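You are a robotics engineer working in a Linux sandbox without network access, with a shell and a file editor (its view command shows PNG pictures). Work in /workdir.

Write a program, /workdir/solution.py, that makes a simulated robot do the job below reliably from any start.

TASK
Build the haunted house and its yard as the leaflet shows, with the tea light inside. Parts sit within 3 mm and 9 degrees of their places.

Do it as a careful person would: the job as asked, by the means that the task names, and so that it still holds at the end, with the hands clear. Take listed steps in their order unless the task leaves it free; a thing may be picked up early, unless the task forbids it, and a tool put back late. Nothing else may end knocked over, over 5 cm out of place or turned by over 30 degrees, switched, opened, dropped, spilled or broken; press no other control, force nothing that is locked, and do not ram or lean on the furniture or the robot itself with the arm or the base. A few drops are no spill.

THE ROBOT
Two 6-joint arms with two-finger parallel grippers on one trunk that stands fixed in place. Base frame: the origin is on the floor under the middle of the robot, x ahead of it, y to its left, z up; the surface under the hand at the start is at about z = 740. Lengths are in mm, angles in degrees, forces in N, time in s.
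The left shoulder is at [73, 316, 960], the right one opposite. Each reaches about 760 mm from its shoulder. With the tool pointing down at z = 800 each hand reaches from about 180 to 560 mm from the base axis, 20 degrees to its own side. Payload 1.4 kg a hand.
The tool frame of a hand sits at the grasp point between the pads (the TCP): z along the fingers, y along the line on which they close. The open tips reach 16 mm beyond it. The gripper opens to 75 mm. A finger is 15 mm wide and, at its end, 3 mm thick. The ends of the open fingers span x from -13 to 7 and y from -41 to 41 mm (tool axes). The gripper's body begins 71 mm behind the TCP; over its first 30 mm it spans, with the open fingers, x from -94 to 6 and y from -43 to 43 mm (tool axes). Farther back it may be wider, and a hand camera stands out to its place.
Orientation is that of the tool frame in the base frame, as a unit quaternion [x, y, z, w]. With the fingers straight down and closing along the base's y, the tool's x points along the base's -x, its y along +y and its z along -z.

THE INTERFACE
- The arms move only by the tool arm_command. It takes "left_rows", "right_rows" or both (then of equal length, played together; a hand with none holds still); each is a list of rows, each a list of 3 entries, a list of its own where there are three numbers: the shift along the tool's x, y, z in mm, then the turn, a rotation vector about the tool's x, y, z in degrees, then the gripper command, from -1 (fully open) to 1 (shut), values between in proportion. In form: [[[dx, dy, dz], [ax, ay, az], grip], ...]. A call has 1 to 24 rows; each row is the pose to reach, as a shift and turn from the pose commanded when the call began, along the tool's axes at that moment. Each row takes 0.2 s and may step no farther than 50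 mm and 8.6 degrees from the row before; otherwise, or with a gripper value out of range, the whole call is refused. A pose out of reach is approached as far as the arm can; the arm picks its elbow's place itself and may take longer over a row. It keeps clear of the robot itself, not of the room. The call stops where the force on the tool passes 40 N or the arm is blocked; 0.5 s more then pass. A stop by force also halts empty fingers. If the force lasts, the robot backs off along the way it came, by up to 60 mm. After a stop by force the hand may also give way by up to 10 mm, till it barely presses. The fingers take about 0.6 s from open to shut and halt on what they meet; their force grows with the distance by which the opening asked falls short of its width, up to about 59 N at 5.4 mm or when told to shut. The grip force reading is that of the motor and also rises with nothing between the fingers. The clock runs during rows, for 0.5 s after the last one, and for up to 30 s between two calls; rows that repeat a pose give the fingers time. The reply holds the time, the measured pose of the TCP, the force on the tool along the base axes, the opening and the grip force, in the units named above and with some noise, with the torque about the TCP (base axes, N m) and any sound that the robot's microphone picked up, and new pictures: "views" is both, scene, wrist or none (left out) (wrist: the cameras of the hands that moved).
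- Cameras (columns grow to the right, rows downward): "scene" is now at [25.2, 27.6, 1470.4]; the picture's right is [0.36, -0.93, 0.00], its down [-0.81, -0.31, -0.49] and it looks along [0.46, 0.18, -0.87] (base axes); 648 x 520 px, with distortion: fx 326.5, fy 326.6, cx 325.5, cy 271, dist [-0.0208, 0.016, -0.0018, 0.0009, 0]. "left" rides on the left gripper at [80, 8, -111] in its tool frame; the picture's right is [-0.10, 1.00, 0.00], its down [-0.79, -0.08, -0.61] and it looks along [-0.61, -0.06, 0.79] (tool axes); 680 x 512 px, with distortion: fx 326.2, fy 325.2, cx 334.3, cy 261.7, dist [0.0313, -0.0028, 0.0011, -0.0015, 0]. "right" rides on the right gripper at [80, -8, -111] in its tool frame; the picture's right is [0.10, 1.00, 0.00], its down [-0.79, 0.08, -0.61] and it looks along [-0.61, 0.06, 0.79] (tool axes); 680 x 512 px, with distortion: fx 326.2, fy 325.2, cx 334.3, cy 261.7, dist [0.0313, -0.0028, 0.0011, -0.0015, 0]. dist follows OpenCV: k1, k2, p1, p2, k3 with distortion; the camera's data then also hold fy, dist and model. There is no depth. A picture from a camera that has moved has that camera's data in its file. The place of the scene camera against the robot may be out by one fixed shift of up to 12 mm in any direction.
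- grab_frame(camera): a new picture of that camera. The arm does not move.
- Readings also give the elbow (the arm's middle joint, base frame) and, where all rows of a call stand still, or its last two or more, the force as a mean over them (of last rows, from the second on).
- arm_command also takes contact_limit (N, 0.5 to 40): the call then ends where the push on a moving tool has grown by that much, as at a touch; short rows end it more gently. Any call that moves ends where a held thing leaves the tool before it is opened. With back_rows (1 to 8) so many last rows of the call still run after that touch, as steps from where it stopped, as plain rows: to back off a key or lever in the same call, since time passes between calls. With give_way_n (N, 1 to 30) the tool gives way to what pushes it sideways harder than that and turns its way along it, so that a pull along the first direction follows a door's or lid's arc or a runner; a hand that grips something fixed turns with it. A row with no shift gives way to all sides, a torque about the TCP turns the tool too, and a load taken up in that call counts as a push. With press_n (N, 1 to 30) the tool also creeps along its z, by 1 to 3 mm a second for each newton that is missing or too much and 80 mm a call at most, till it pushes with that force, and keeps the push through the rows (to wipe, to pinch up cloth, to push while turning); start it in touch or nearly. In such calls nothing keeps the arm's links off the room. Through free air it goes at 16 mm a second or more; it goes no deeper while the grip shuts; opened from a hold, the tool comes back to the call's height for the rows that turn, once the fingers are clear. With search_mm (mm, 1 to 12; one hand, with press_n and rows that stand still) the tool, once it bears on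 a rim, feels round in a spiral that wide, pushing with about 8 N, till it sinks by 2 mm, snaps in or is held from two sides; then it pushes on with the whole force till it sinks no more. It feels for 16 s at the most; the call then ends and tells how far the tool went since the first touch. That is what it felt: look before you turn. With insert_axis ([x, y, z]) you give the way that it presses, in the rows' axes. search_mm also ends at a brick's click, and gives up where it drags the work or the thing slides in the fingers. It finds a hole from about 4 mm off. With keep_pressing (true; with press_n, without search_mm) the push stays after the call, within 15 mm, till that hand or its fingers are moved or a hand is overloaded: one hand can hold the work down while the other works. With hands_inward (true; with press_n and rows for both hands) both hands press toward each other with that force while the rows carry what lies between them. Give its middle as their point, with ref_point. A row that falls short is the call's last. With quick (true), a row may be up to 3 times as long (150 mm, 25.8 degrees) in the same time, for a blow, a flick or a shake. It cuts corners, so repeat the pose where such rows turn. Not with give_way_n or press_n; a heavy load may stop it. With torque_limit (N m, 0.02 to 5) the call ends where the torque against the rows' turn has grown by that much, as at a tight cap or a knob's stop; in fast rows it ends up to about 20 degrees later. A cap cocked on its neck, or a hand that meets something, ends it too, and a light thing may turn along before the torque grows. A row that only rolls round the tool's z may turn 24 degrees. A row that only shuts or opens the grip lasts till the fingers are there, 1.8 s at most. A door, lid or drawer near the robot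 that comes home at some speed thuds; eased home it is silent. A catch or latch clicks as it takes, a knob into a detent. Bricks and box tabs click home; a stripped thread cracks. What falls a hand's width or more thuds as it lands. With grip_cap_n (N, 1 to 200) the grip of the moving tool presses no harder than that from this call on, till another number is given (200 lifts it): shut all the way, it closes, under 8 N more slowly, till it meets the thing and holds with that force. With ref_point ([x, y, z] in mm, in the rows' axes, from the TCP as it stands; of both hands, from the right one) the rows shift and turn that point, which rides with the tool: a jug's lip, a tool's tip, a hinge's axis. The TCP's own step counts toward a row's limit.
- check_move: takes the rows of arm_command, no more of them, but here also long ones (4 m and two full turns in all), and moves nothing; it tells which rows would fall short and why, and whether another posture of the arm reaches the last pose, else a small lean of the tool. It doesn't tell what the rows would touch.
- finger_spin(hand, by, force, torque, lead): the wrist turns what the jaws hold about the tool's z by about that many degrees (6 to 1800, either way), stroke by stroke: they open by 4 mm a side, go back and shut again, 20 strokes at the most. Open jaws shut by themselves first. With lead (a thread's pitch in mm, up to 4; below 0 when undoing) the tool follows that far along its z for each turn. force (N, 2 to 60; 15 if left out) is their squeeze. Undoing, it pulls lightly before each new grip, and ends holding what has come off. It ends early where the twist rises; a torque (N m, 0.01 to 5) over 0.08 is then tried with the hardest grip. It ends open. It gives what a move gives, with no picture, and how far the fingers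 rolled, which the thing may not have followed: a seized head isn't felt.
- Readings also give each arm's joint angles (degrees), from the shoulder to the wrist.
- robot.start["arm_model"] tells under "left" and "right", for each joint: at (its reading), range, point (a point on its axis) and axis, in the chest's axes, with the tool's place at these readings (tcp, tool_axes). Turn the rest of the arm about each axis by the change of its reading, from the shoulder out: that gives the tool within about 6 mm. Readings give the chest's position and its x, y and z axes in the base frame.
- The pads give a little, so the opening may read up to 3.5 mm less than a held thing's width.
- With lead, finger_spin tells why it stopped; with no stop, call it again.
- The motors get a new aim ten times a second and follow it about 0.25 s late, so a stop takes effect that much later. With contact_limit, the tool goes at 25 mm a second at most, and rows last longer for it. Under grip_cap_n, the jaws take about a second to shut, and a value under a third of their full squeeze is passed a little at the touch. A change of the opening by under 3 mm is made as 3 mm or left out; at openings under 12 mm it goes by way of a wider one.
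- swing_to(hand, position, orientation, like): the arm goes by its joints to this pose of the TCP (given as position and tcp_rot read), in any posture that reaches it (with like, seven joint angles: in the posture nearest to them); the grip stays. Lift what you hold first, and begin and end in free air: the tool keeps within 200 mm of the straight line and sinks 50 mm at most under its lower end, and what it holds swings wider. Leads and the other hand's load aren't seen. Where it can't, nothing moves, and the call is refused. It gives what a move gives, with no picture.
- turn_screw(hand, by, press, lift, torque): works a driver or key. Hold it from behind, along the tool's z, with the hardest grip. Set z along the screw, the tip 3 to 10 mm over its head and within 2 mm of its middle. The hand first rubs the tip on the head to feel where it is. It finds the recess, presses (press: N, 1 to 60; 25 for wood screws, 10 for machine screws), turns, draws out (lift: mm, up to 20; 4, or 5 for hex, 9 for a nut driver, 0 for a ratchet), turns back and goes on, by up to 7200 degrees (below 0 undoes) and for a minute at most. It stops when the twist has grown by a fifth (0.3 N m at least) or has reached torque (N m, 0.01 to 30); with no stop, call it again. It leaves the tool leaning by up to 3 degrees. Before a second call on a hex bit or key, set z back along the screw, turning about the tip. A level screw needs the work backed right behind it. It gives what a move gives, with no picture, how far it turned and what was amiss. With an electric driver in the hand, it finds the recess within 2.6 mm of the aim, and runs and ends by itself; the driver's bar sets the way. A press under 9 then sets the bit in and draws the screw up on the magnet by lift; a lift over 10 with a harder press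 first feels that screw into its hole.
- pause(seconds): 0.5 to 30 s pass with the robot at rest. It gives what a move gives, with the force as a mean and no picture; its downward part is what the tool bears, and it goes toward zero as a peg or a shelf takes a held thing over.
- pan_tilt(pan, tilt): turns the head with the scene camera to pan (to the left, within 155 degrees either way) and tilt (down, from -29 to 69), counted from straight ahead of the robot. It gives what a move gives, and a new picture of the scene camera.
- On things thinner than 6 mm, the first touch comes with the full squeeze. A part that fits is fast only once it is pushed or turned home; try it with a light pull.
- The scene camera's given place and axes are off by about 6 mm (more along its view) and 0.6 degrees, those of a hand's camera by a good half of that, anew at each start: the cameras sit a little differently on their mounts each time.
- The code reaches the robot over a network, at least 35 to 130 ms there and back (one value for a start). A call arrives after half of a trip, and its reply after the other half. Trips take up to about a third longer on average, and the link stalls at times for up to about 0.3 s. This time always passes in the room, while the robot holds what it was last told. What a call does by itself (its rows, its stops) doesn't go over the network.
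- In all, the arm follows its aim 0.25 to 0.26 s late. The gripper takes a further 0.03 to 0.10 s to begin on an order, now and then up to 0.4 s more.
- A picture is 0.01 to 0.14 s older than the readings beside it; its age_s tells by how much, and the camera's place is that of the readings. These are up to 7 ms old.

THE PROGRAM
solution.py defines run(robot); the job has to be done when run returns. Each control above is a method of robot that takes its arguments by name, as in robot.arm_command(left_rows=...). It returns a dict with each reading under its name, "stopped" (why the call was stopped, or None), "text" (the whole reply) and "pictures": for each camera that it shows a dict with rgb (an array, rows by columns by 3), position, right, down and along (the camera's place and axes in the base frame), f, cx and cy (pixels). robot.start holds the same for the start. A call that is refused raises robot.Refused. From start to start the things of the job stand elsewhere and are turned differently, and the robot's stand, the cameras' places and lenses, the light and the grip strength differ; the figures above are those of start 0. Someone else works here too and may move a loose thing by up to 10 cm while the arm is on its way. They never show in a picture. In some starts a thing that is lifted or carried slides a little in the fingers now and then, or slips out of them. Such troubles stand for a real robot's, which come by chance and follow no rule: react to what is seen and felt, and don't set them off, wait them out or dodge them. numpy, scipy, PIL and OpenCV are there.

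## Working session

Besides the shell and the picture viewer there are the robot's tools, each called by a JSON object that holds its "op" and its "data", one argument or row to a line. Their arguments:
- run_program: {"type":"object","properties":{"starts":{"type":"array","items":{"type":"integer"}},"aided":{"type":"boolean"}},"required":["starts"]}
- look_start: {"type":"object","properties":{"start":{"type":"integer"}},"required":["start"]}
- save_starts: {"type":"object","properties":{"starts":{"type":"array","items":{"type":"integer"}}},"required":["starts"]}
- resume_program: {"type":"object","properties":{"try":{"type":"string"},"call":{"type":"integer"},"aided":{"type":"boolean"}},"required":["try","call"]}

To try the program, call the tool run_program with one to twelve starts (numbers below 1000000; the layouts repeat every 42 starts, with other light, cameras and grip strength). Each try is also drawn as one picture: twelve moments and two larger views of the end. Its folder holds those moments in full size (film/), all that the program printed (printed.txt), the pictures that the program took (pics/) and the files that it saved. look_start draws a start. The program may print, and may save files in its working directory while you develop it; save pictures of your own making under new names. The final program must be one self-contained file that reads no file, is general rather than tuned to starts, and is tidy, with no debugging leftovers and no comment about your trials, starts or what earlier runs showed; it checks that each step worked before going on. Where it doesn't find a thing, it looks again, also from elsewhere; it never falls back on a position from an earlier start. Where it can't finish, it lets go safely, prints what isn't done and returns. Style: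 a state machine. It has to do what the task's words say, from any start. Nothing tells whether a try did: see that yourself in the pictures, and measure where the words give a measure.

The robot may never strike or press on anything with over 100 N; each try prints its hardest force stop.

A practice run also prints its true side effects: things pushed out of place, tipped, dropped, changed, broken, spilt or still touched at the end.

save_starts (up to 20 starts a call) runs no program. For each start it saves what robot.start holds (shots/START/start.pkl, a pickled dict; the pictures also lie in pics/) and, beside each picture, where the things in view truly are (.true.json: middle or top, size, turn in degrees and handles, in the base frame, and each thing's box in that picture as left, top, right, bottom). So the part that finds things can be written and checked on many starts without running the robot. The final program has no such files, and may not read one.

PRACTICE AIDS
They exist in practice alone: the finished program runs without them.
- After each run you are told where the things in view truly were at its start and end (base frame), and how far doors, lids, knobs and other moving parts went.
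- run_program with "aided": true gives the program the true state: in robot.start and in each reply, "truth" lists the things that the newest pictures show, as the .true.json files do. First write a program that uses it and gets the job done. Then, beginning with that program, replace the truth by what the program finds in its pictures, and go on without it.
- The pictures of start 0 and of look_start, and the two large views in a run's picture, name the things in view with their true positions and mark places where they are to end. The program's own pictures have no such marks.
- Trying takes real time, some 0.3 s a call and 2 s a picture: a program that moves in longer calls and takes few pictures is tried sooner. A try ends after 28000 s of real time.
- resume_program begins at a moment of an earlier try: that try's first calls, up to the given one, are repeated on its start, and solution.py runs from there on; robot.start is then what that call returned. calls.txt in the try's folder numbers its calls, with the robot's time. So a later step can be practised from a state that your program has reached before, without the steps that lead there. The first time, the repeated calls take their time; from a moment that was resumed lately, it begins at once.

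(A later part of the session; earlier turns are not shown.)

```bash
cd /workdir/dev; cat src/45_eyes* src/50_moving*
```

```text
class Eyes:
    def __init__(self, robot, belief, rng):
        self.robot, self.belief, self.rng = robot, belief, rng
        self.lenses = {camera: Lens(data) for camera, data in robot.start["pictures"].items()}

    def take(self, camera):
        return Picture(camera, self.robot.grab_frame(camera=camera)["pictures"][camera])

    def match(self, picture, edges, relation, least_share, floor=None):
        """Fit edges to a picture; None if they are not in view."""
        T, H, prior = self.belief.predict(relation)
        if len(edges) < 12 or edges.in_picture(picture, T)[2].sum() < 8:
            return None
        fit = fine_fit(picture, edges, T, prior, coarse_fit(picture, edges, T, prior, self.rng))
        fit.found, fit.lesson = fit.share > least_share and fit.surprise < 60, (relation, H, prior)
        if floor is not None:
            gained = inv(fit.covariance) - inv(prior)
            fit.covariance = inv(inv(prior) + gained @ inv(np.eye(6) + np.diag(np.square(floor)) @ gained))
        return fit

    def accept(self, fit):
        if fit:
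            self.belief.learn(*fit.lesson, fit.pose, fit.covariance)
        return fit

    def fingers(self, picture):
        hand = picture.camera
        return self.accept(self.match(picture, finger_edges(self.belief.arms[hand].opening),
                                      lambda x: inv(self.belief.mount(hand, x)), 0.5))

    def thing(self, picture, name, without=None, least_share=0.5):
        """Fit a thing, with the pieces that stand in it, where it is believed to be."""
        belief, room = self.belief, Room(self.belief)
        view = belief.camera(picture)
        names = [name] + [child for child in belief.children(name) if child != without]
        edges = Edges.join([room.edges_seen(part, view, picture.camera, picture).moved(
            inv(room.poses[name]) @ room.poses[part]) for part in names])
        fit = self.match(picture, edges, lambda x: inv(belief.camera(picture, x)) @ belief.pose(name, x),
                         least_share, [0.4] * 3 + [0.15] * 3 if len(names) > 1 else None)
        if fit and name in LOOSE:
            fit.found = all(gap(view @ fit.pose, room.poses[other])[0] > 30 for other in LOOSE if other != name)
        return fit

    def find(self, picture, name, moves=None, frame=np.eye(4), without=None):
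        """Learn where a thing is. If it fits poorly, it is also sought as far round as it may have moved."""
        fit = self.thing(picture, name, without)
        if fit is not None and moves is not None and (fit.share < 0.75 or fit.surprise > 25):
            before = self.belief.P.copy()
            self.belief.loosen(name, moves, frame)
            wider = self.thing(picture, name, without)
            leap = wider and self.belief.things[name].parent in SIDE and gap(fit.pose, wider.pose)[0] > 14
            sure = wider and (name in BOARDS or wider.share > (0.82 if leap else 0.68) and wider.amount > 25)
            if sure and wider.share > fit.share + (0.1 if fit.surprise < 25 else -0.03):
                return self.accept(wider)
            self.belief.P = before
        return self.accept(fit)

    def find_standing(self, picture, name):
        """Learn where a plate is in its slot, in which it may have tipped to either side."""
        belief, fit = self.belief, self.thing(picture, name)
        if fit is not None and fit.share < 0.75:
            best, bar = (belief.x.copy(), belief.P.copy()), fit.share + 0.1
            for lean, doubt, play in ((0, 2.5, 0.4), (0, 0.8, 0.9), (2.3, 0.8, 0.9), (-2.3, 0.8, 0.9)):
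                belief.restart(name, [0.7, play, 0.2, doubt, 0.3, play])
                belief.x[belief.blocks[name][3]] = lean
                other = self.thing(picture, name)
                if other and other.share > bar and other.surprise < 30:
                    fit, best, bar = other, (belief.x.copy(), belief.P.copy()), other.share
            belief.x, belief.P = best
        return self.accept(fit)

    def likely_poses(self, picture, name, area, level, yaws, count, apart):
        """The upright poses within an area that fit a picture best, judged coarsely."""
        belief = self.belief
        view, middle = belief.camera(picture), np.mean(area, 0)
        parts = [(name, np.eye(4))] + [(child, belief.local(child)) for child in belief.children(name)]
        blur = 8 if kind_of(name) in ("base", "rack") else 4
        step = 0.65 * blur * norm(view[:3, 3] - (*middle, level)) / picture.focal[0]
        spots = np.array([shift(x, y, level) for x in np.arange(area[0][0], area[1][0], step)
                          for y in np.arange(area[0][1], area[1][1], step)])
        poses, scores = [], []
        for yaw in yaws:
            eye = inv(flat(*middle, level, yaw)) @ view
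            edges = Edges.join([facing_edges(SHAPES[kind_of(part)], (inv(local) @ eye)[:3, 3]).moved(local)
                                for part, local in parts])
            poses.append(spots @ turn(2, yaw))
            scores.append(edge_scores(picture, edges, inv(view) @ poses[-1], blur, 20 * blur))
        poses, scores, best = np.concatenate(poses), np.concatenate(scores), []
        for _ in range(count):
            best.append(poses[scores.argmax()])
            scores[norm(poses[:, :2, 3] - best[-1][:2, 3]) < apart] = -9
        return best

    def choose(self, picture, name, poses, spread, least_share=0.5, trust=lambda pose: 1.0):
        """Put a thing at the one of several poses where it fits the picture best; gives that fit."""
        belief, rated = self.belief, []
        before = belief.things[name].parent, belief.local(name), spread
        for pose in poses:
            belief.put(name, None, pose, spread)
            fit = self.thing(picture, name, least_share=least_share)
            if fit:
                rated.append((fit.share**2 * min(fit.amount, 30) * trust(belief.camera(picture) @ fit.pose), fit, pose))
        if not rated:
            belief.put(name, *before)
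            return None
        _, fit, pose = max(rated, key=lambda entry: entry[0])
        belief.put(name, None, pose, np.multiply(spread, (10, 10, 1, 1, 1, 5)))
        fit.lesson = (fit.lesson[0], *belief.predict(fit.lesson[0])[1:])
        return self.accept(fit)

    def viewpoints(self, hand, target, distances, count=5000, elevations=(12, 90)):
        """Reachable tool poses from which the hand's camera has a point in its clear field."""
        rng, mount = self.rng, camera_mount(hand)
        rise = np.degrees(np.arcsin(rng.uniform(*np.sin(np.radians(elevations)), count)))
        views = (shift(*target) @ turn(2, rng.uniform(0, 360, count)) @ turn(0, 90 + rise)
                 @ twist(np.outer(-rng.uniform(*distances, count), np.eye(6)[2]))
                 @ turn(2, rng.uniform(0, 360, count)) @ turn(0, -rng.uniform(8, 20, count)))
        tools = views @ inv(mount)
        postures = self.belief.postures(hand, tools)
        good = slack(postures) > 7
        return tools[good], views[good], postures[good]

    def best_views(self, hand, target, names, distances, elevations=(12, 90), facing=None, alone=False):
        """Free tool poses that show the named things, the most telling first."""
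        room = Room(self.belief)
        tools, views, postures = self.viewpoints(hand, target, distances, elevations=elevations)
        effort = norm((postures - room.postures[hand]) * (1, 1, 1, 0.5, 0.5, 0.3)) / 100
        aslant = 0 if facing is None else 1 - abs(unit(views[:, :3, 3] - target) @ facing)
        order = np.argsort(0.5 * effort + 2 * aslant + self.rng.uniform(0, 1, len(tools)))
        free = []
        for batch in np.array_split(order[:600], 12):
            if len(free) < 24 and len(batch):
                free += list(batch[room.clearance(hand, tools[batch], alone=alone, rough=True) > 20])
        rated = []
        for i in free[:24]:
            room.suppose(hand, tools[i])
            gain = sum(self.gain(room, name, views[i], hand) for name in names)
            rated.append((gain - effort[i], i))
        return [tools[i] for _, i in sorted(rated, reverse=True)]

    def gain(self, room, name, view, camera):
        """How much a picture would tell about where a thing is."""
        lens, T = self.lenses[camera], inv(view) @ room.poses[name]
        edges = room.edges_seen(name, view, camera, lens)
        if len(edges) < 12:
            return -5.0
        _, normals, weights = edges.in_picture(lens, T)
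        J = np.einsum("ni,nia->na", normals, pixel_jacobian(lens, edges, T))
        J *= np.maximum(self.belief.spread(name), [0.3] * 3 + [0.1] * 3)
        return np.linalg.slogdet(np.eye(6) + (J.T * weights) @ J / (0.35 + weights.sum() / 300))[1] / 2
# --------------------------------------------------------------------------
# Moving the arms
# --------------------------------------------------------------------------

STICTION = np.array([0.09, 0.42, 0.22, 0.2, 0.1, 0.3])  # how far each joint trails its command while it moves
STIFFNESS = np.array([80, 80, 80, 12, 10, 10]) * 1000 * math.pi / 180  # N mm per degree


class Trouble(Exception):
    """A step did not go as it should."""


class NoRoute(Trouble):
    """An arm cannot get there; it has touched nothing."""


def between(A, B, step=49.0, turn_step=8.4):
    """Poses on the straight way from A to B, without A."""
    d = untwist(inv(A) @ B)
    count = max(1, math.ceil(norm(d[:3]) / step), math.ceil(norm(d[3:]) / turn_step))
    return ramp(A, B, count)


def lead(move):
    """What the joints' commands must be ahead by, against their friction, for a move of the joints."""
    return STICTION * np.clip(move / 0.08, -1, 1)


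def ramp(A, B, count):
    return list(A @ twist(np.arange(1, count + 1)[:, None] / count * untwist(inv(A) @ B)))


class Arms:
    def __init__(self, robot, belief, rng):
        self.robot, self.belief, self.rng = robot, belief, rng
        belief.read(robot.start)
        self.aims = {hand: arm.reading for hand, arm in belief.arms.items()}
        self.grips, self.adrift = dict.fromkeys(SIDE, -1.0), dict.fromkeys(SIDE, False)

    def play(self, hand, aims, **options):
        """Lead a hand through poses given as the arm reads them."""
        aims = [pose for A, B in zip([self.aims[hand], *aims], aims) for pose in between(A, B)]
        for first in range(0, len(aims), 24):
            some = aims[first:first + 24]
            steps = untwist(inv(self.aims[hand]) @ np.array(some))
            rows = [[step[:3].tolist(), step[3:].tolist(), self.grips[hand]] for step in steps]
            reply = self.robot.arm_command(**{hand + "_rows": rows}, **options)
            self.belief.read(reply)
            short = next((reply[key] for key in reply if "reach" in key), None)
            self.aims[hand] = some[-1]
            if short or reply["stopped"]:
                self.anchor(hand)
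            if short:
                raise NoRoute(f"the {hand} arm fell short: {short}")
            if reply["stopped"]:
                raise Trouble(f"the {hand} arm stopped: {reply['stopped']}")

    def anchor(self, hand):
        """A call that ends early leaves the commanded pose unknown: command the pose at which the arm stands."""
        joints = np.clip(self.belief.arms[hand].joints, JOINT_RANGE[:, 0] + 1, JOINT_RANGE[:, 1] - 1)
        aim = self.aims[hand] = forward(hand, joints)
        self.adrift[hand] = True
        with suppress(self.robot.Refused):
            reply = self.robot.swing_to(hand=hand, position=aim[:3, 3].tolist(), like=np.insert(joints, 2, 0).tolist(),
                                        orientation=Rotation.from_matrix(aim[:3, :3]).as_quat().tolist())
            self.belief.read(reply)
            self.adrift[hand] = bool(reply["stopped"])

    def set_opening(self, hand, opening):
        """The jaws go to this opening with the hand's next move."""
        self.grips[hand] = 1 - 2 * opening / FULL_OPENING

    def jaws(self, hand, opening, **options):
        self.set_opening(hand, opening)
        self.play(hand, [self.aims[hand]] * 2, **options)

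    def posture_for(self, hand, goal):
        """The posture for a true tool pose, or for one a little short of it."""
        for short in (0, 2, 4):
            posture = self.belief.posture(hand, drawn_in(hand, goal, short))
            if self.belief.slack(hand, posture) > -1:
                break
        if slack(posture) <= -1:
            raise NoRoute(f"a pose is out of the {hand} arm's reach")
        return posture

    def travel(self, hand, posture, insist=False, step=45.0):
        """Go to a posture round all obstacles; if it insists, also by a narrow way."""
        room = Room(self.belief)
        room.openings[hand] = max(room.openings[hand], (1 - self.grips[hand]) * FULL_OPENING / 2)
        route = room.route(hand, posture, self.rng) or insist and room.route(hand, posture, self.rng, 4.0)
        if not route:
            raise NoRoute(f"no free way for the {hand} arm")
        aims, last = [], posture_of(hand, self.aims[hand])
        for q in route:
            fine = forward(hand, last + np.linspace(0, 1, 41)[:, None] * (q - last))
            distances, angles = gap(fine[:-1], fine[1:])
            along = np.r_[0, np.cumsum(np.maximum(distances / step, angles / 7.5))]
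            parts = np.interp(np.linspace(0, along[-1], math.ceil(along[-1]) + 2)[1:], along, np.linspace(0, 1, 41))
            aims += list(forward(hand, last + parts[:, None] * (q - last)))
            aims.append(aims[-1])
            last = q
        self.play(hand, aims)
        if self.adrift[hand]:
            self.anchor(hand)

    def park(self, hand, posture=PARKED):
        if abs(self.belief.arms[hand].joints - posture).max() > 3:
            self.travel(hand, posture, posture is PARKED)

    def park_both(self):
        """One arm may be in the other's way, so each gets a second turn."""
        for hand in SIDE:
            with suppress(NoRoute):
                self.park(hand)
        for hand in SIDE:
            self.park(hand)

    def go(self, hand, goal, then=()):
        """Travel to a true tool pose. The other arm makes way for it, and for the poses that follow."""
        posture, other = self.posture_for(hand, goal), OTHER[hand]
        for aside in (self.belief.arms[other].joints, HOME, PARKED):
            room = Room(self.belief).suppose(other, self.belief.tools(other, aside))
            if aside is PARKED or room.from_other_arm(hand, np.array([goal, *then])).min() > 22:
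                try:
                    self.park(other, aside)
                    return self.travel(hand, posture, aside is PARKED)
                except NoRoute:
                    if aside is PARKED:
                        raise

    def slide(self, hand, *goals, step=15.0):
        """Go straight to each of some true tool poses."""
        aims, last = [], posture_of(hand, self.belief.arms[hand].reading)
        for goal in goals:
            wanted = self.posture_for(hand, goal)
            start, end = forward(hand, np.array([last, wanted]) + lead(wanted - last))
            aims += [start] + between(start, end, step, 3.0)
            last = wanted
        self.play(hand, aims)

    def settle(self, hand, goal, tolerance, frame=np.eye(4), tries=4):
        """Correct the tool's pose until a frame that rides on it is where it should be."""
        for _ in range(tries):
            if (abs(untwist(inv(goal @ frame) @ self.belief.pose(hand) @ frame)[:3]) < tolerance).all():
                return
            self.slide(hand, goal)

    def bearing(self, hand, goal, force, point, way=(0, 0, 0)):
        """The command under which the tool, at a true pose and about to move a short way, exerts a force at a point."""
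        wanted = self.posture_for(hand, goal)
        moved = apply(forward(hand, wanted + np.vstack([np.zeros(6), 0.01 * np.eye(6)])), apply(inv(goal), [point]))[:, 0]
        torques = (moved[1:] - moved[0]) @ force / math.radians(0.01)
        return forward(hand, wanted + lead(self.posture_for(hand, shift(*way) @ goal) - wanted) + torques / STIFFNESS)

    def relax(self, hand):
        """Stop pushing, and stay where the arm is."""
        self.play(hand, ramp(self.aims[hand], self.belief.arms[hand].reading, 2))
```

```bash
cd /workdir/dev; cat src/60_planning*
```

```text
# --------------------------------------------------------------------------
# Planning: which hand takes a piece, how, and whether it is set down on the way
# --------------------------------------------------------------------------

BACK_OFF, HOVER = 32.0, 13.0  # from a grasp along the fingers; over a joint
TAKING_GAP, LEAVING_GAP = 17.0, 9.5  # how much wider than the piece the jaws open
STOP_COST, SLIDE_COST, FLIP_COST, MARGINAL, NO_WAY = 5.0, 4.0, 4.0, 25.0, 75.0
RACK_SHIFTS = [(x, y) for x in (-39, -22, 22, 39) for y in (-15, 0, 15)] + [(-32, 28), (-32, -28)]  # it stays near its place
LATER = 0.93  # what a step's cost counts for, against the step before it
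OUTLIERS = block((-94, 6), (-46, 46), (-66,)) + block((95,), (-22, 22), (-105,)) + block((-80, -8), (-36, 36), (-170,))
LAY_BYS = [Spot(board, flat(x, y, 0, yaw), "flat", 0) for board, places in (
    ("base", [(55, -62, 90), (0, -62, 90), (-55, -62, 90), (72, -50, 0), (72, 45, 0)]),
    ("right rack", [(x, y, yaw) for y, yaw in ((-62, 0), (-45, 90)) for x in (-75, -38, 0, 38, 75)])) for x, y, yaw in places]


class NoWay(Trouble):
    """A piece cannot be moved as the boards now lie."""


def strain(margin, least, ample):
    """Cost of a small margin: nothing if it is ample, infinite below the least."""
    return np.where(margin < least, np.inf, 4 * np.clip((ample - margin) / (ample - least), 0, 1)**2)


def jaw_gap(grasp, taking):
    return min(grasp.width + (TAKING_GAP if taking else LEAVING_GAP), FULL_OPENING)


class Station:
    """One hand with one piece at one pose: what each grasp costs there.

    Each grasp may be used in a few manners: when taking, with the plate leaning by its play in the slot;
    when leaving, hooked in from either side.
    """

    def __init__(self, room, name, hand, spot, pose, taking):
        self.room, self.name, self.hand, self.spot, self.pose, self.taking = room, name, hand, spot, pose, taking
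        self.grasps, self.board = GRASPS[kind_of(name)], room.poses.get(spot.board, np.eye(4))
        if taking:
            self.manners = (0.0, 2.5, -2.5) if spot.joint == "slot" else (0.0,)
        else:
            self.manners = (0,) if spot.joint in ("lap", "flat") else (1, -1)
        self.tightness = np.full((len(self.grasps), len(self.manners)), np.nan)

    @cached_property
    def tools(self):
        """Tool poses in the room, by grasp, manner and moment."""
        grips, mouth, tools = np.array([grasp.pose for grasp in self.grasps]), shift(z=self.spot.stroke), []
        for manner in self.manners:
            seat = self.board @ self.pose @ turn(0, manner * self.taking)
            moments = [seat @ grips, seat @ grips @ shift(z=-BACK_OFF), seat @ mouth @ shift(z=HOVER) @ grips]
            if manner and not self.taking:
                edge, draw, lean = hooking(self.spot.joint, manner)
                moments += [seat @ mouth @ leaning(edge, lean, offset) @ grips
                            for offset in ((0, 0, -2), (0, -3 * draw, HOVER))]
            tools.append(np.stack(moments, 1))
        return np.stack(tools, 1)

    def reach_after(self, move):
        """Cost of the reach, by grasp and manner, if the board were moved so."""
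        postures = self.room.belief.postures(self.hand, move @ self.tools)
        least = slack(postures).min(2)
        from_trunk = box_distance(apply(forward(self.hand, np.nan_to_num(postures)), OUTLIERS), ROBOT_BOXES[0]).min((2, 3))
        return (strain(least, 0.3 if self.taking else 1.3, 9.0) + MARGINAL * (least < 2) + strain(from_trunk, 9, 26)
                + np.abs(self.manners) * self.taking * 0.6)

    @cached_property
    def reach(self):
        return self.reach_after(np.eye(4))

    def costs(self, move=None):
        """Cost of each grasp in its best manner; too low for those not yet measured."""
        reach = self.reach if move is None else self.reach_after(move)
        return (reach + np.where(np.isnan(self.tightness), 0, self.tightness)).min(1)

    def measure(self, index):
        """Work out how much room a grasp leaves round the hand and the arm."""
        if np.isnan(self.tightness[index, 0]):
            tools = self.tools[index]
            least = self.room.emptied().clearance(self.hand, tools.reshape(-1, 4, 4), jaw_gap(self.grasps[index], self.taking),
                                                  [self.name], alone=True).reshape(len(tools), -1).min(1)
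            self.tightness[index] = strain(least, 0.4, 1.5) if self.spot.joint == "recess" else strain(least, 2.0, 9.0)

    def manner(self, index, failed=()):
        self.measure(index)
        return self.manners[(self.reach[index] + self.tightness[index] + 6 * np.isin(self.manners, failed)).argmin()]


@dataclass
class Hop:
    """A piece is taken at one station and left at another."""
    cost: float
    index: int  # of the grasp
    start: Station
    end: Station


def best_hop(pairs, bar=NO_WAY, tried=()):
    """The cheapest hop between pairs of stations, each pair with an extra cost; rather not a grasp already tried."""
    def totals(start, end, extra):
        habit = [grasp.cost + 2.0 * tried.count((start.hand, i)) for i, grasp in enumerate(start.grasps)]
        return start.costs() + end.costs() + extra + habit

    pairs = [pair for pair in pairs if pair[0].hand == pair[1].hand and np.isfinite(pair[0].costs()).any()]
    table = np.array([totals(*pair) for pair in pairs] or [[np.inf]])
    while table.min() < bar:
        row, index = np.unravel_index(table.argmin(), table.shape)
        start, end, extra = pairs[row]
        end.measure(index)
        if np.isfinite(end.costs()[index]):
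            start.measure(index)
        cost = totals(start, end, extra)[index]
        if cost <= table[row, index]:
            return Hop(cost, index, start, end)
        table[row, index] = cost
    return None


class Ways:
    """The ways to take a piece to its place: directly, or by setting it down once where it can be held anew."""

    def __init__(self, room, spots, name):
        self.room, self.spots, self.name, source = room, spots, name, spots[name]
        source = replace(source, place=inv(room.poses.get(source.board, np.eye(4))) @ room.poses[name])
        self.source = self.stations(source, source.place, True)
        self.goal = [station for pose in poses_at(LEAFLET[name], name) for station in self.stations(LEAFLET[name], pose, False)]

    def stations(self, spot, pose, taking):
        return [Station(self.room, self.name, hand, spot, pose, taking) for hand in SIDE]

    def to_goal(self, starts):
        """A plate keeps the face that it showed in its rack to the front, if that comes cheap."""
        return [(start, end, FLIP_COST * (self.name not in LOOSE and end.pose[:3, 0] @ end.spot.place[:3, 0] < 0))
                for start in starts for end in self.goal]

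    def stops(self):
        """Free spots where the piece can be set down for a while, those that both hands reach well first."""
        room, name = self.room, self.name
        taken = [spot for other, spot in self.spots.items() if other != name]
        spots = LAY_BYS if name in LOOSE else [
            spot for owner, spot in [*LEAFLET.items(), *STOCK.items()]
            if spot.joint == "slot" and spot is not LEAFLET[name] and spot not in taken and half_foot(owner) >= half_foot(name)
            and (spot.board == "base" or owner == name or name not in TOP_HEAVY)]
        for spot in sorted(spots, key=lambda spot: norm((room.poses[spot.board] @ spot.place)[:2, 3] - (330, 0))):
            for pose in poses_at(spot, name):
                skin = apply(room.poses[spot.board] @ pose, SKINS[kind_of(name)]) + (0, 0, 4)
                if room.distances(skin, [name, spot.board]).min() > 3:
                    yield spot, pose

    def by_stop(self, tried=(), bar=NO_WAY, onward=True):
        """The best hop to a stop. A thing that is to stay there a while is rather not left on the base."""
        best = None
        for spot, pose in self.stops():
            extra = STOP_COST * (4 if spot.board == "base" and not onward else 1)
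            first = best_hop(itertools.product(self.source, self.stations(spot, pose, False), [extra]), bar, tried)
            rest = first and onward and best_hop(self.to_goal(self.stations(spot, pose, True)), bar - first.cost)
            if rest or first and not onward:
                best = replace(first, cost=first.cost + (rest.cost if rest else 0))
                bar = best.cost - 1
                if bar < STOP_COST + 2.5:
                    break
        return best

    def best(self, tried=()):
        """The first hop of the best way, with the cost of the whole way; None if there is none."""
        direct = best_hop(self.to_goal(self.source), tried=tried)
        if direct and direct.cost < STOP_COST + 3 or not (self.served(self.source) and self.served(self.goal)):
            return direct
        return self.by_stop(tried, direct.cost - 1 if direct else NO_WAY) or direct

    @staticmethod
    def served(stations, bar=NO_WAY):
        """Whether any grasp will do at one end of the way."""
        return best_hop(((station, station, 0) for station in stations), 2 * bar) is not None

    def estimate(self, moves):
        """A quick and hopeful guess of the cost, if some boards were moved."""
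        def by_hand(stations):
            costs = [station.costs(moves.get(station.spot.board)) for station in stations]
            return np.reshape(costs, (-1, len(SIDE), len(costs[0]))).min(0)

        habit = np.array([grasp.cost for grasp in self.source[0].grasps])
        source, goal = by_hand(self.source) + habit, by_hand(self.goal)
        return min((source + goal).min(), STOP_COST + 2 + min(source.min(), NO_WAY) + min((goal + habit).min(), NO_WAY))


def footprint(name, pose):
    box = SHAPES[kind_of(name)][0].box
    return apply(pose, block(box[:, 0], box[:, 1], (0,)))[[0, 2, 3, 1], :2]


def apart(a, b):
    """The widest gap between two convex outlines along one of their sides' normals; negative if they overlap."""
    normals = unit(np.vstack([np.roll(outline, 1, 0) - outline for outline in (a, b)])) @ [[0, 1], [-1, 0]]
    a, b = a @ normals.T, b @ normals.T
    return np.maximum(a.min(0) - b.max(0), b.min(0) - a.max(0)).max()


@dataclass
class Slide:
    """A board is drawn over the table to a new pose."""
    cost: float
    board: str
    goal: np.ndarray


class Planner:
    def __init__(self, belief, spots):
        self.belief, self.spots, self.slid, self.homes = belief, spots, Counter(), {}

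    def lying(self):
        """The loose things that are neither built in nor in a hand."""
        return [name for name in LOOSE if self.belief.things[name].parent is None and self.belief.pose(name)[2, 3] > 0]

    def next_hop(self, name, tried, aside=False):
        ways = Ways(Room(self.belief), self.spots, name)
        hop = ways.by_stop(tried, onward=False) if aside else ways.best(tried)
        if hop is None:
            raise NoWay(f"no way to move the {name}")
        return hop

    def end_for(self, hop, misfits):
        """Where a held piece goes, and in which manner.

        As planned if that is still free, in reach and has not failed twice; else to its place or to a stop.
        """
        ways, hand = Ways(Room(self.belief), self.spots, hop.end.name), hop.end.hand
        stops = (station for spot, pose in ways.stops() for station in ways.stations(spot, pose, False))
        blocked = self.in_the_way(ways.name) and LEAFLET[ways.name]
        for end in itertools.chain(ways.stations(hop.end.spot, hop.end.pose, False), ways.goal, stops):
            failed = [manner for spot, manner in misfits if spot is end.spot]
            if end.hand == hand and len(failed) < 2 and end.spot is not blocked:
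                end.measure(hop.index)
                if np.isfinite(end.costs()[hop.index]):
                    return end, end.manner(hop.index, failed)
        return hop.end, hop.end.manner(hop.index)

    def in_the_way(self, name):
        """A loose thing that lies where this piece is to go, or None."""
        room = Room(self.belief)
        skin = apply(room.poses["base"] @ LEAFLET[name].place, SKINS[kind_of(name)])
        for other in (other for other in self.lying() if other != name):
            if room.distances(skin + (0, 0, 15), [thing for thing in room.poses if thing != other]).min() < 8:
                return other
        return None

    def all_ways(self, room, todo):
        """The ways for the pieces still to do, each in the room as it will be at its turn."""
        spots, ways = self.spots, []
        for name in todo:
            ways.append(Ways(room, spots, name))
            room, spots = room.with_poses({name: room.poses["base"] @ LEAFLET[name].place}), spots | {name: LEAFLET[name]}
        return ways

    def passing(self, board, goal):
        """A board's outlines on its way to a pose."""
        return [footprint(board, pose) for pose in ramp(self.belief.pose(board), goal, 3)]

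    def swept(self, slide):
        """The loose things that a sliding board would meet. Those laid on it, or level on a rack, ride along."""
        riders = [name for name in Room(self.belief).lying_on(slide.board) if self.spots[name].board == slide.board
                  or slide.board in RACKS and tilt_of(self.belief.pose(name)) < 6]
        return [name for name in self.lying() if name not in riders and min(
            apart(outline, footprint(name, self.belief.pose(name))) for outline in self.passing(slide.board, slide.goal)) < 6]

    def slides(self, board, origin, shifts, turns, front):
        """The slides on which a board neither meets another nor leaves the table; a rack keeps the base's way free."""
        here, slides = self.belief.pose(board), []
        others = [footprint(name, self.belief.pose(name)) for name in BOARDS if name != board]
        if board in RACKS and not self.slid["base"]:
            others += [footprint("base", shift(x) @ self.belief.pose("base")) for x in (-90, -180)]
        least = [min(6.0, apart(footprint(board, here), other)) - 0.1 for other in others]
        for (x, y), yaw in itertools.product(shifts, turns):
            goal = flat(origin[0, 3] + x, origin[1, 3] + y, TOP, heading(origin) + yaw)
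            slide = Slide(SLIDE_COST * (1 + 3 * self.slid[board]), board, goal)
            if goal[0, 3] > front + 50 and all(apart(outline, other) > room for outline in self.passing(board, goal)
                                               for other, room in zip(others, least)):
                overhang, (distance, angle) = max(0.0, front + 110 - goal[0, 3]), gap(here, goal)
                slide.cost += STOP_COST * len(self.swept(slide)) + distance / 60 + angle / 20 + overhang / 15
                slides.append(slide)
        return slides

    def handle(self, slide):
        """The best way to hold a board all along a slide: by itself or by a plate that stands in it."""
        room, best = Room(self.belief), None
        rooms = room, room.moved(slide.board, slide.goal)
        handles = [name for name in self.belief.children(slide.board) if self.spots[name].joint == "slot" and name not in TOP_HEAVY]
        if slide.board == "base" and self.spots["tea light"] is not LEAFLET["tea light"]:
            handles = ["base"]
        for name in handles:
            spot = Spot(slide.board, inv(room.poses[slide.board]) @ room.poses[name], "flat", 0)
            pairs = [(*(Station(each, name, hand, spot, spot.place, True) for each in rooms), norm(spot.place[:2, 3]) / 60)
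                     for hand in SIDE]
            best = best_hop(pairs, best.cost if best else NO_WAY) or best
        return best

    def best_slide(self, slides, ways, costs, todo):
        """The slide that makes the rest of the job cheapest, its next steps above all; None if the board is best left."""
        weights = LATER ** np.arange(len(todo))
        room, best, bar, hardest = Room(self.belief), None, weights @ costs, np.argsort(-weights * costs)
        guesses = [slide.cost + sum(weights[i] * ways[i].estimate({slide.board: slide.goal @ inv(room.poses[slide.board])})
                                    for i in hardest[:7]) for slide in slides]
        judged = []
        for slide in (slides[i] for i in np.argsort(guesses)):
            if len(judged) == (3 if bar < NO_WAY / 2 else 8):
                break
            if any(gap(slide.goal, goal)[0] + 1.5 * gap(slide.goal, goal)[1] < 38 for goal in judged):
                continue
            if self.handle(slide):
                judged.append(slide.goal)
                total, after = slide.cost, self.all_ways(room.moved(slide.board, slide.goal), todo)
                for i in hardest:
                    total += weights[i] * self.cost(after[i]) if total < bar else 0
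                if total < bar:
                    best, bar = slide, total
        return best

    def cost(self, ways):
        hop = ways.best()
        return hop.cost if hop else NO_WAY * (3 - ways.served(ways.source) - ways.served(ways.goal))

    def rack_slide(self, todo, front):
        """A slide that brings a piece from the edge of the arms' reach well into it, or None."""
        room = Room(self.belief)
        ways = self.all_ways(room, todo)
        for rack in (rack for rack in RACKS if self.slid[rack] < 3):
            on_rack = self.belief.children(rack) + room.lying_on(rack)
            if any(way.name in on_rack and not way.served(way.source, MARGINAL) for way in ways):
                slides = self.slides(rack, self.homes.setdefault(rack, room.poses[rack]), RACK_SHIFTS, range(-14, 15, 7), front)
                slide = self.best_slide(slides, ways, [self.cost(way) for way in ways], todo)
                if slide:
                    return slide
        return None

    def base_slide(self, todo, front):
        """A slide of the base that is worth while, or None."""
        ways = self.all_ways(Room(self.belief), todo)
        costs = [self.cost(way) for way in ways]
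        if self.slid["base"] > 3 or max(costs) < 12 + 10 * self.slid["base"]:
            return None
        shifts = itertools.product(range(60, -220, -30), range(-60, 61, 20))
        return self.best_slide(self.slides("base", self.belief.pose("base"), shifts, range(-20, 21, 10), front), ways, costs, todo)
```

```bash
cd /workdir/dev; cat src/70_skills*
```

```text
# --------------------------------------------------------------------------
# Skills: taking hold, measuring what is held, fitting it, letting go
# --------------------------------------------------------------------------

IN_FINGERS = np.array([0.7, 0.2, 0.7, 0.3, 0.7, 0.3])  # doubt about a held piece, in the tool's axes
SLIPS = np.array([1.0, 0, 1.0, 0, 1.5, 0])  # how it may slide there
SEATED, LAID = [0.3, 0.3, 0.15, 0.6, 0.2, 0.4], [1.5, 1.5, 0.3, 0.3, 0.3, 1.5]
NUDGED = np.array([1.0, 1.0, 0, 0, 0, 0.5])
FLEX, PAD_GIVE = [0.1, 0.15, 0.2, 0.6, 0.6, 0.5], [0.5, 0.3, 0.5, 1.0, 0.7, 0.7]  # under a push, unseen by the motors
LANDING = np.array([0, -2.0])  # where a leading edge is set down: along its joint, and across it toward the far wall
SLIP_ON_SLOPE, SUNK = 2.4, -1.5  # how far it slips downhill as it lands; how deep it is once it has hooked in
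SOFT_GRIP, FULL_GRIP, MOST_STALLS = 25, 200, 8


def rubbing(phase, force):
    """A sideways force that goes round a figure of eight once while the phase goes from 0 to 1."""
    return force * np.array([0.6 * math.sin(4 * math.pi * phase), math.sin(2 * math.pi * phase), 0])


class Hand:
    """One hand at work on one thing."""

    def __init__(self, finder, side, name, grasp):
        self.finder, self.belief, self.arms, self.eyes = finder, finder.belief, finder.arms, finder.eyes
        self.side, self.name, self.grasp = side, name, grasp
        self.watched_from = []  # the directions from which the other hand has looked at the held piece

    def holds(self):
        return self.belief.things[self.name].parent == self.side

    def grips(self):
        return abs(self.belief.arms[self.side].opening + 1 - self.grasp.width) < 1.8 + 0.07 * self.grasp.width

    def check_grip(self):
        if not self.grips():
            raise Trouble(f"the {self.name} is not between the fingers")

    def tool_for(self, pose):
        """Where the tool is when the held piece is at this pose."""
        return pose @ inv(self.belief.local(self.name))

    def ways_out(self, tool, lean):
        """The ways from a grasp to free air that are in reach, each with its cost: along the fingers, then up."""
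        room, opening = Room(self.belief), (1 - self.arms.grips[self.side]) * FULL_OPENING / 2
        for back, up in itertools.product((0, 18, BACK_OFF, 45, 60, 85), (0, 25, 50, 80, 110)):
            corner = tool @ shift(z=-back) @ lean
            way = [corner, shift(z=up) @ corner]
            postures = self.belief.postures(self.side, np.array([drawn_in(self.side, pose, 3) for pose in way]))
            spare = self.belief.slack(self.side, postures).min()
            if back + up > 30 and spare > 0:
                passed = np.array(between(tool, corner, 12) + between(*way, 12))
                free = room.clearance(self.side, passed, opening, alone=True)
                merit = min(free[-1], 18) + 5 * min(free.min(), 4) + 6 * min(spare, 2.5)
                yield math.hypot(back, up) / 8 + 1.2 * up / 50 - merit, way

    def way_out(self, tool):
        """The best of them; the hand leans on its way only if the arm is at its limits."""
        for leans in ([np.eye(4)], *([turn(axis, way * angle) for axis in (0, 1) for way in (1, -1)] for angle in (4, 9))):
            ways = [way for lean in leans for way in self.ways_out(tool, lean)]
            if ways:
                return min(ways, key=lambda entry: entry[0])[1]
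        raise NoRoute(f"no way to or from the {self.name}")

    @property
    def carrier(self):
        """The board that the thing stands in, or the loose thing itself."""
        return self.belief.things[self.name].parent or self.name

    def sight(self):
        """Find the thing and its board in the hand's own picture; gives the carrier's fit."""
        picture = self.eyes.take(self.side)
        self.eyes.fingers(picture)
        if self.carrier in LOOSE:
            self.finder.boards_in(picture)
        fit = self.eyes.find(picture, self.carrier, LOOSE_MOVES if self.carrier in LOOSE else BOARD_MOVES, without=self.name)
        if fit and self.carrier != self.name:
            (self.eyes.find if self.name in LOOSE else self.eyes.find_standing)(picture, self.name)
        return fit

    def take_hold(self, lean):
        def grip():
            return self.belief.pose(self.name) @ turn(0, lean) @ self.grasp.pose

        self.arms.set_opening(self.side, jaw_gap(self.grasp, True))
        planned = grip()
        corner, start = self.way_out(planned)
        self.arms.go(self.side, start, [corner, planned])
        if not self.sight():
            raise Missing(self.carrier)
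        if gap(planned, grip())[0] > 12:
            raise Trouble(f"the {self.name} has moved")
        in_line, corner, planned = grip() @ inv(planned) @ np.array([start, corner, planned])
        with suppress(NoRoute):
            self.arms.settle(self.side, in_line, (9.0, 2.0, 9.0), tries=2)
        self.arms.slide(self.side, corner, planned)
        fit = self.sight()
        if fit is not None and fit.share < 0.25 or gap(planned, grip())[0] > 9:
            self.arms.slide(self.side, corner, start)
            raise Missing(self.carrier)
        if gap(self.belief.pose(self.side), grip())[0] < 18:
            self.arms.settle(self.side, grip(), (2.0, 0.9, 2.0))
        if gap(self.belief.pose(self.side), grip())[0] > 10:
            self.arms.slide(self.side, corner, start)
            raise Trouble(f"the hand is held up at the {self.name}")
        self.arms.jaws(self.side, 0, grip_cap_n=SOFT_GRIP if self.name == "tea light" else FULL_GRIP)
        self.check_grip()

    def attach(self):
        """The pads have centred the piece and set it square between them."""
        off = untwist(inv(self.belief.pose(self.side)) @ self.belief.pose(self.name) @ self.grasp.pose)
        self.belief.put(self.name, self.side, twist(off * (1, 0, 1, 0, 1, 0)) @ inv(self.grasp.pose), [0] * 6)
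        self.belief.loosen(self.name, IN_FINGERS, self.grasp.pose)

    def board_stays(self, board):
        fit = self.eyes.thing(self.eyes.take(self.side), board)
        return fit is None or fit.share > 0.45

    def draw_out(self, spot, depth):
        """Lift the piece straight out of its joint, rocking it if it binds. Tells whether it came; else it is put back."""
        start, piece = self.belief.pose(self.side), self.belief.pose(self.name)
        up = (self.belief.pose(spot.board) @ spot.place)[:3, 2] if spot.board else np.array([0, 0, 1.0])

        def rise(height):
            self.arms.slide(self.side, shift(*height * up) @ start, step=6)
            self.check_grip()
            return (self.belief.pose(self.side) - start)[:3, 3] @ up

        for sideways in (0, 0.8, 1.5):
            if sideways:
                self.arms.play(self.side, [self.arms.bearing(
                    self.side, shift(*part * depth * up) @ start, piece[:3, :3] @ rubbing(2 * part, sideways) + 1.5 * up,
                    piece[:3, 3]) for part in np.linspace(0, 1, 24)])
            short = depth + HOVER - rise(depth + HOVER)
            doubtful = spot.joint == "slot" and depth > 5 and short > 1.5
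            if spot.joint == "flat" or short < 5.3 and (not doubtful or self.board_stays(spot.board)):
                return True
            if rise(0) > 4.5:  # it had come out, and now stands on the board
                rise(depth + HOVER)
                return True
        return False

    def get_clear(self, spot):
        """Lift the piece off a joint, if it is still at it."""
        if spot.board:
            x, y, z = (inv(self.belief.pose(spot.board) @ spot.place) @ self.belief.pose(self.name))[:3, 3]
            if math.hypot(x, y) < 15 and z < spot.stroke + 6:
                self.draw_out(spot, spot.stroke - z)

    def set_down(self):
        """Lower the piece onto whatever is under it, and let go."""
        tools = np.array([shift(z=-depth) @ self.belief.pose(self.side) for depth in range(0, 400, 4)])
        self.arms.slide(self.side, tools[np.argmax(Room(self.belief).clearance(self.side, tools) < 2)])
        self.let_go()
        self.belief.attach(self.name, None, LAID)
        self.withdraw()

    def let_go(self):
        self.arms.relax(self.side)
        self.arms.jaws(self.side, jaw_gap(self.grasp, False), grip_cap_n=FULL_GRIP)

    def withdraw(self):
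        self.arms.slide(self.side, *self.way_out(self.belief.pose(self.side)), step=12)

    def leave(self, spot, pose):
        """Let go of the piece, which sits at a spot, and draw the hand back."""
        self.let_go()
        if spot.joint == "flat":
            pose = self.belief.pose(self.name)
            self.belief.put(self.name, None, flat(*pose[:2, 3], TOP, heading(pose)), LAID)
        else:
            self.belief.put(self.name, spot.board, pose, SEATED)
        self.withdraw()

    def drag(self, board, goal):
        """Slide a board over the table."""
        here, riders = self.belief.pose(board), Room(self.belief).lying_on(board)
        hold, pull = inv(here) @ self.belief.pose(self.side), unit(goal[:3, 3] - here[:3, 3])
        force = (2.0 if board == "base" else 4.0) * pull + (0, 0, 0.7)
        self.arms.play(self.side, [self.arms.bearing(self.side, pose @ hold, force, pose[:3, 3])
                                   for pose in [here] + between(here, goal, 10, 2.5)])
        self.let_go()
        moved = self.belief.pose(self.side) @ inv(hold)
        self.belief.put(board, None, flat(*moved[:2, 3], TOP, heading(moved)), [2.5, 2.5, 0.1, 0.05, 0.05, 1.5])
        for name in riders:
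            self.belief.put(name, None, self.belief.pose(board) @ inv(here) @ self.belief.pose(name), LOOSE_MOVES)
        self.withdraw()


class Fitting:
    """A held piece is fitted at a spot, watched by the other hand's camera."""

    def __init__(self, hand, spot, pose, manner):
        self.hand, self.spot, self.pose, self.manner = hand, spot, pose, manner
        self.belief, self.arms, self.eyes = hand.belief, hand.arms, hand.eyes
        self.side, self.name, self.watcher = hand.side, hand.name, None
        self.edge, self.draw, self.lean = hooking(spot.joint, manner) if manner else (np.zeros(3), 1, 0.0)
        self.aim = (LANDING + (SLIP_ON_SLOPE * pose[2, 0], 0)) * bool(manner)

    def seat(self):
        """Where the piece is to end; a cross-lap follows the pieces that it goes onto."""
        belief, mouth, offset = self.belief, self.pose @ shift(z=self.spot.stroke), np.zeros(3)
        for mate in self.spot.mates:
            moved = inv(mouth) @ belief.local(mate) @ inv(belief.things[mate].nominal) @ mouth
            offset[:2] += np.clip(moved[:2, 3], -2.5, 2.5) / len(self.spot.mates)
        if self.name == "bat":  # a push on the ridge's outer end would lever it up
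            offset[1] += 0.8 * self.pose[1, 1]
        return belief.pose(self.spot.board) @ self.pose @ shift(*offset)

    def state(self):
        """The piece's offsets and turns from its seat."""
        return untwist(inv(self.seat()) @ self.belief.pose(self.name))

    def tool(self, relative):
        return self.hand.tool_for(self.seat() @ relative)

    def leaning(self, along, across, height, lean=90.0):
        """The piece's pose with its leading edge so far from the joint's mouth."""
        return shift(z=self.spot.stroke) @ leaning(self.edge, np.clip(self.lean, -lean, lean), (along, across * self.draw, height))

    def leading(self, state):
        """How far the leading edge is from the joint's mouth."""
        return (apply(twist(state), [self.edge])[0] - self.edge - (0, 0, self.spot.stroke)) * (1, self.draw, 1)

    def engaged(self):
        """Whether the piece is so deep in a cross-lap that it might take its mates along if it were drawn out."""
        state = self.state()
        return self.spot.joint == "lap" and state[2] < self.spot.stroke / 2 - 3 and norm(state[:2]) < 9

    def push(self, relative, press, sideways=(0, 0, 0), point=(0, 0, 0), way=(0, 0, 0)):
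        """The command that holds the piece at a pose and has it push; on a slope, it presses more downward than inward."""
        seat = self.seat()
        force = seat[:3, :3] @ sideways - press * unit(seat[:3, 2] + (0, 0, 1))
        return self.arms.bearing(self.side, self.tool(relative), force, apply(seat @ relative, [point])[0], seat[:3, :3] @ way)

    def bear(self, across, press, pull, way):
        """The command under which the leading edge, so far across from where it is, presses and pulls on its way."""
        axes = self.seat()[:3, :3] * (1, self.draw, 1)
        move = shift(*across * axes[:, 1])
        return self.arms.bearing(self.side, move @ self.belief.pose(self.side), axes @ (0, pull, -press),
                                 apply(move @ self.belief.pose(self.name), [self.edge])[0], axes @ way)

    def arrive(self):
        self.arms.go(self.side, self.tool(self.leaning(*self.aim, HOVER)), [self.tool(np.eye(4))])
        self.hand.check_grip()

    def post_watcher(self):
        """The other hand goes where it sees the piece's face and the board from a new side, clear of all that is to come."""
        def direction(tool):
            return unit((tool @ camera_mount(other))[:3, 3] - middle)

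        other, piece, seated = OTHER[self.side], self.belief.pose(self.name), self.tool(np.eye(4))
        busy = np.array([self.belief.pose(self.side), seated, seated @ shift(z=-60), shift(z=70) @ seated])
        middle = apply(np.array([piece, self.seat()]), SKINS[kind_of(self.name)]).mean((0, 1))
        views = self.eyes.best_views(other, middle, [self.name, self.name, self.spot.board], (160, 360),
                                     facing=None if self.name in LOOSE else piece[:3, 1])
        views.sort(key=lambda view: any(direction(view) @ old > 0.96 for old in self.hand.watched_from))
        self.watcher = None
        for view in views[:8]:
            if Room(self.belief).suppose(other, view).from_other_arm(self.side, busy).min() > 10:
                try:
                    self.arms.travel(other, self.arms.posture_for(other, view))
                    self.watcher = other
                    self.hand.watched_from.append(direction(view))
                    return
                except NoRoute:
                    continue

    def look(self):
        """Pictures of the piece and its joint; tells by how many cameras the board and the piece were seen."""
        seen = Counter()
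        for camera in filter(None, (self.watcher, self.side)):
            picture = self.eyes.take(camera)
            slips = 6 * SLIPS if camera == self.watcher or self.name in ROOFS else None
            seen["board"] += bool(self.eyes.find(picture, self.spot.board, BOARD_MOVES))
            for mate in self.spot.mates:
                self.eyes.find(picture, mate)
            seen[camera] += bool(self.eyes.find(picture, self.name, slips, self.hand.grasp.pose))
        return seen

    def measure(self, from_elsewhere):
        """Make sure of where the piece sits in the fingers and where its joint is."""
        self.belief.loosen(self.name, SLIPS, self.hand.grasp.pose)
        self.belief.loosen(self.spot.board, NUDGED)
        for attempt in range(3):
            if attempt or from_elsewhere or self.watcher is None:
                self.post_watcher()
            seen = self.look()
            if seen["board"] and (seen[self.watcher] or seen[self.side] and (attempt or self.name in LOOSE)):
                return
        if not seen["board"]:
            raise Missing(self.spot.board)

    def glance(self):
        """The state as the cameras show it while the piece is pressed, and arm and pads have given a little."""
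        belief, board = self.belief, self.spot.board
        pictures = [self.eyes.take(camera) for camera in (self.watcher, self.side) if camera]
        belief.loosen(board, 0.7 * NUDGED)
        for picture in pictures[:-1]:
            self.eyes.find(picture, board, BOARD_MOVES)
        unstrained = belief.x.copy(), belief.P.copy()
        belief.loosen((self.side, "wobble"), FLEX)
        belief.loosen(self.name, PAD_GIVE, self.hand.grasp.pose)
        self.eyes.find(pictures[-1], board)
        for picture in pictures:
            self.eyes.find(picture, self.name, 6 * SLIPS if picture.camera == self.watcher else None, self.hand.grasp.pose)
        state = self.state()
        belief.x, belief.P = unstrained
        return state

    def hover(self, relative, tolerance):
        self.arms.slide(self.side, self.tool(relative))
        self.arms.settle(self.side, self.tool(relative), tolerance, self.belief.local(self.name) @ shift(*self.edge), 3)

    def follow(self, *legs):
        """Go through commands, each reached in its number of rows. They may lie beyond the arm's reach."""
        aims = [self.arms.aims[self.side]]
        for aim, rows in legs:
            aims += ramp(aims[-1], aim, rows)
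        with suppress(NoRoute):
            self.arms.play(self.side, aims[1:])
        self.hand.check_grip()

    def wiggle(self, relative, press, sideways):
        """Press, and rub round."""
        self.follow(*((self.push(relative @ turn(2, 0.9 * math.cos(6 * math.pi * phase)), press, rubbing(phase, sideways)), 1)
                      for phase in np.linspace(0, 1, 13)))

    def sweep(self, height, first):
        """Slide the piece's foot to and fro across its slot, first so far, under a light press."""
        self.follow(*((self.push(shift(0, way, height), press, (0, 1.7 * way, 0), way=(0, 3 * way, -1)), rows)
                      for way, press, rows in ((0, 1.3, 2), (first, 1.3, 5), (-first, 1.3, 9), (0, self.press, 4))))

    def land(self):
        """Set the leading edge down in the joint's mouth; gives its height. If it misses, lift it and aim off."""
        dipped = -0.6 if self.spot.joint == "slot" else SUNK
        for highest in (1.5, 1.5, 2.5, 2.5):
            self.hover(self.leaning(*self.aim, 3.5), (1.3, 1.3, 2.0))
            self.arms.slide(self.side, self.tool(self.leaning(*self.aim, -2.7)), step=2.5)
            along, across, height = self.leading(self.glance())
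            landed = abs(along) < 1.45 and -3.7 < across < -0.3 and height < highest
            if landed or height < dipped and abs(along) < 2.0 and across < 1.2:
                return height
            lag = self.leading(self.state())[:2] - self.aim
            self.aim = np.clip(self.aim - 0.75 * ((along, across) - LANDING - 0.4 * lag), LANDING - 4.5, LANDING + 4.5)
        return None

    def hook(self, height):
        """Draw the leading edge, lightly pressed, against the joint's far wall; tells whether it has caught there."""
        down, onward = (0, 0, -3), (0, 3, 1.5)
        for pull in (1.2, 2.0, 2.8):
            if height < SUNK:
                break
            before, drawn = self.leading(self.state())[2], self.bear(2.5, 1.1, pull, onward)
            self.follow((self.bear(0, 1.2, 0, down), 2), (drawn, 4), (drawn, 1), (self.bear(2.5, 2.6, pull / 2, down), 3))
            along, across, height = (0, 0, -3) if self.leading(self.state())[2] < before - 2.2 else self.leading(self.glance())
            if abs(along) > 2.7 or across > 3:
                return False
            if self.spot.joint == "slot" and across > -1.1:  # a slot is too narrow for a leaning edge to sink far
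                return across < 1.5
        return height < SUNK

    def right(self):
        """Turn the piece upright about its leading edge."""
        pull = np.array([0, 1.3 * self.draw, 0])
        self.follow((self.push(self.leaning(0, 0.3, -2.5), 2.2, pull, self.edge), 2),
                    (self.push(self.leaning(0, 0.3, -4, 3.0), 2.7, pull / 2, self.edge), 6), (self.push(np.eye(4), self.press), 4))

    def lower(self):
        """Lower the piece in short steps; where it is held up, centre it anew, or rub it in."""
        stroke, stalls = self.spot.stroke, 0
        if not self.engaged():
            self.hover(shift(z=stroke + 4), (0.9, 0.7, 2.5))
        while self.state()[2] > 1.5:
            wanted = max(self.state()[2] - 9, -2.0)
            self.arms.slide(self.side, self.tool(shift(z=wanted)), step=5)
            self.hand.check_grip()
            _, across, height = self.state()[:3]
            if height < 1.5 or height < wanted + 3.5 and abs(across) < 3.2:
                continue
            stalls, (_, across, seen) = stalls + 1, self.glance()[:3]
            if seen < 1.6 or stalls > MOST_STALLS:
                return seen < 1.6
            if self.name in GABLES and seen < TAB + 2.5 and stalls % 2:
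                self.sweep(height, -math.copysign(0.85 + 0.15 * stalls, across))
            elif seen < stroke - 4 and (seen < TAB + 2.5 and abs(across) < 2.5 or stalls % 3 == 0):
                self.wiggle(shift(z=height), self.press, 0.3 * self.press + 0.35 * min(stalls, 4))
            else:
                eased = shift(z=height + np.clip(abs(across), 3, 6))
                self.hover(eased, 9.0)
                self.belief.loosen(self.spot.board, NUDGED)
                self.look()
                self.hover(eased, (0.6, 0.6, 2.5))
        return True

    @property
    def press(self):
        return 1.5 if self.name == "bat" else 2.8

    def press_home(self):
        """Rub the piece down till it is seen to be home."""
        highest, widest = {"recess": (5.5, 4.0), "flat": (3.0, 8.0)}.get(self.spot.joint, (1.6, 3.0))
        for sideways in (0.4, 0.6, 0):
            seen = self.glance()
            missed = self.manner and seen[2] > self.spot.stroke - 1 and (self.spot.joint != "slot" or norm(seen[:2]) > 1.8)
            if seen[2] < highest or not sideways or missed:
                return seen[2] < highest and norm(seen[:2]) < widest
            self.wiggle(np.eye(4), self.press, sideways * self.press)

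    def insert(self):
        """Tells whether the piece went home."""
        if self.spot.joint == "flat":
            self.arms.slide(self.side, self.tool(np.eye(4)), step=5)
            self.follow((self.push(np.eye(4), self.press), 4))
        elif self.manner:
            height = self.land()
            if height is None or not self.hook(height):
                return False
            self.right()
        elif not self.lower():
            return False
        return self.press_home()

    def back_out(self):
        """Take the piece off its joint, upright and centred so that it does not bind; tells whether it came.

        Deep in a cross-lap it is only eased.
        """
        height = self.state()[2]
        if self.engaged():
            self.arms.slide(self.side, self.tool(shift(z=height + 2)))
            return True
        if height < self.spot.stroke - 2.5:
            self.arms.slide(self.side, self.tool(shift(z=height)))
        if not self.hand.draw_out(self.spot, max(self.spot.stroke - self.state()[2], -9)):
            return False
        self.arms.slide(self.side, self.tool(self.leaning(*self.aim, HOVER)))
        return True
```

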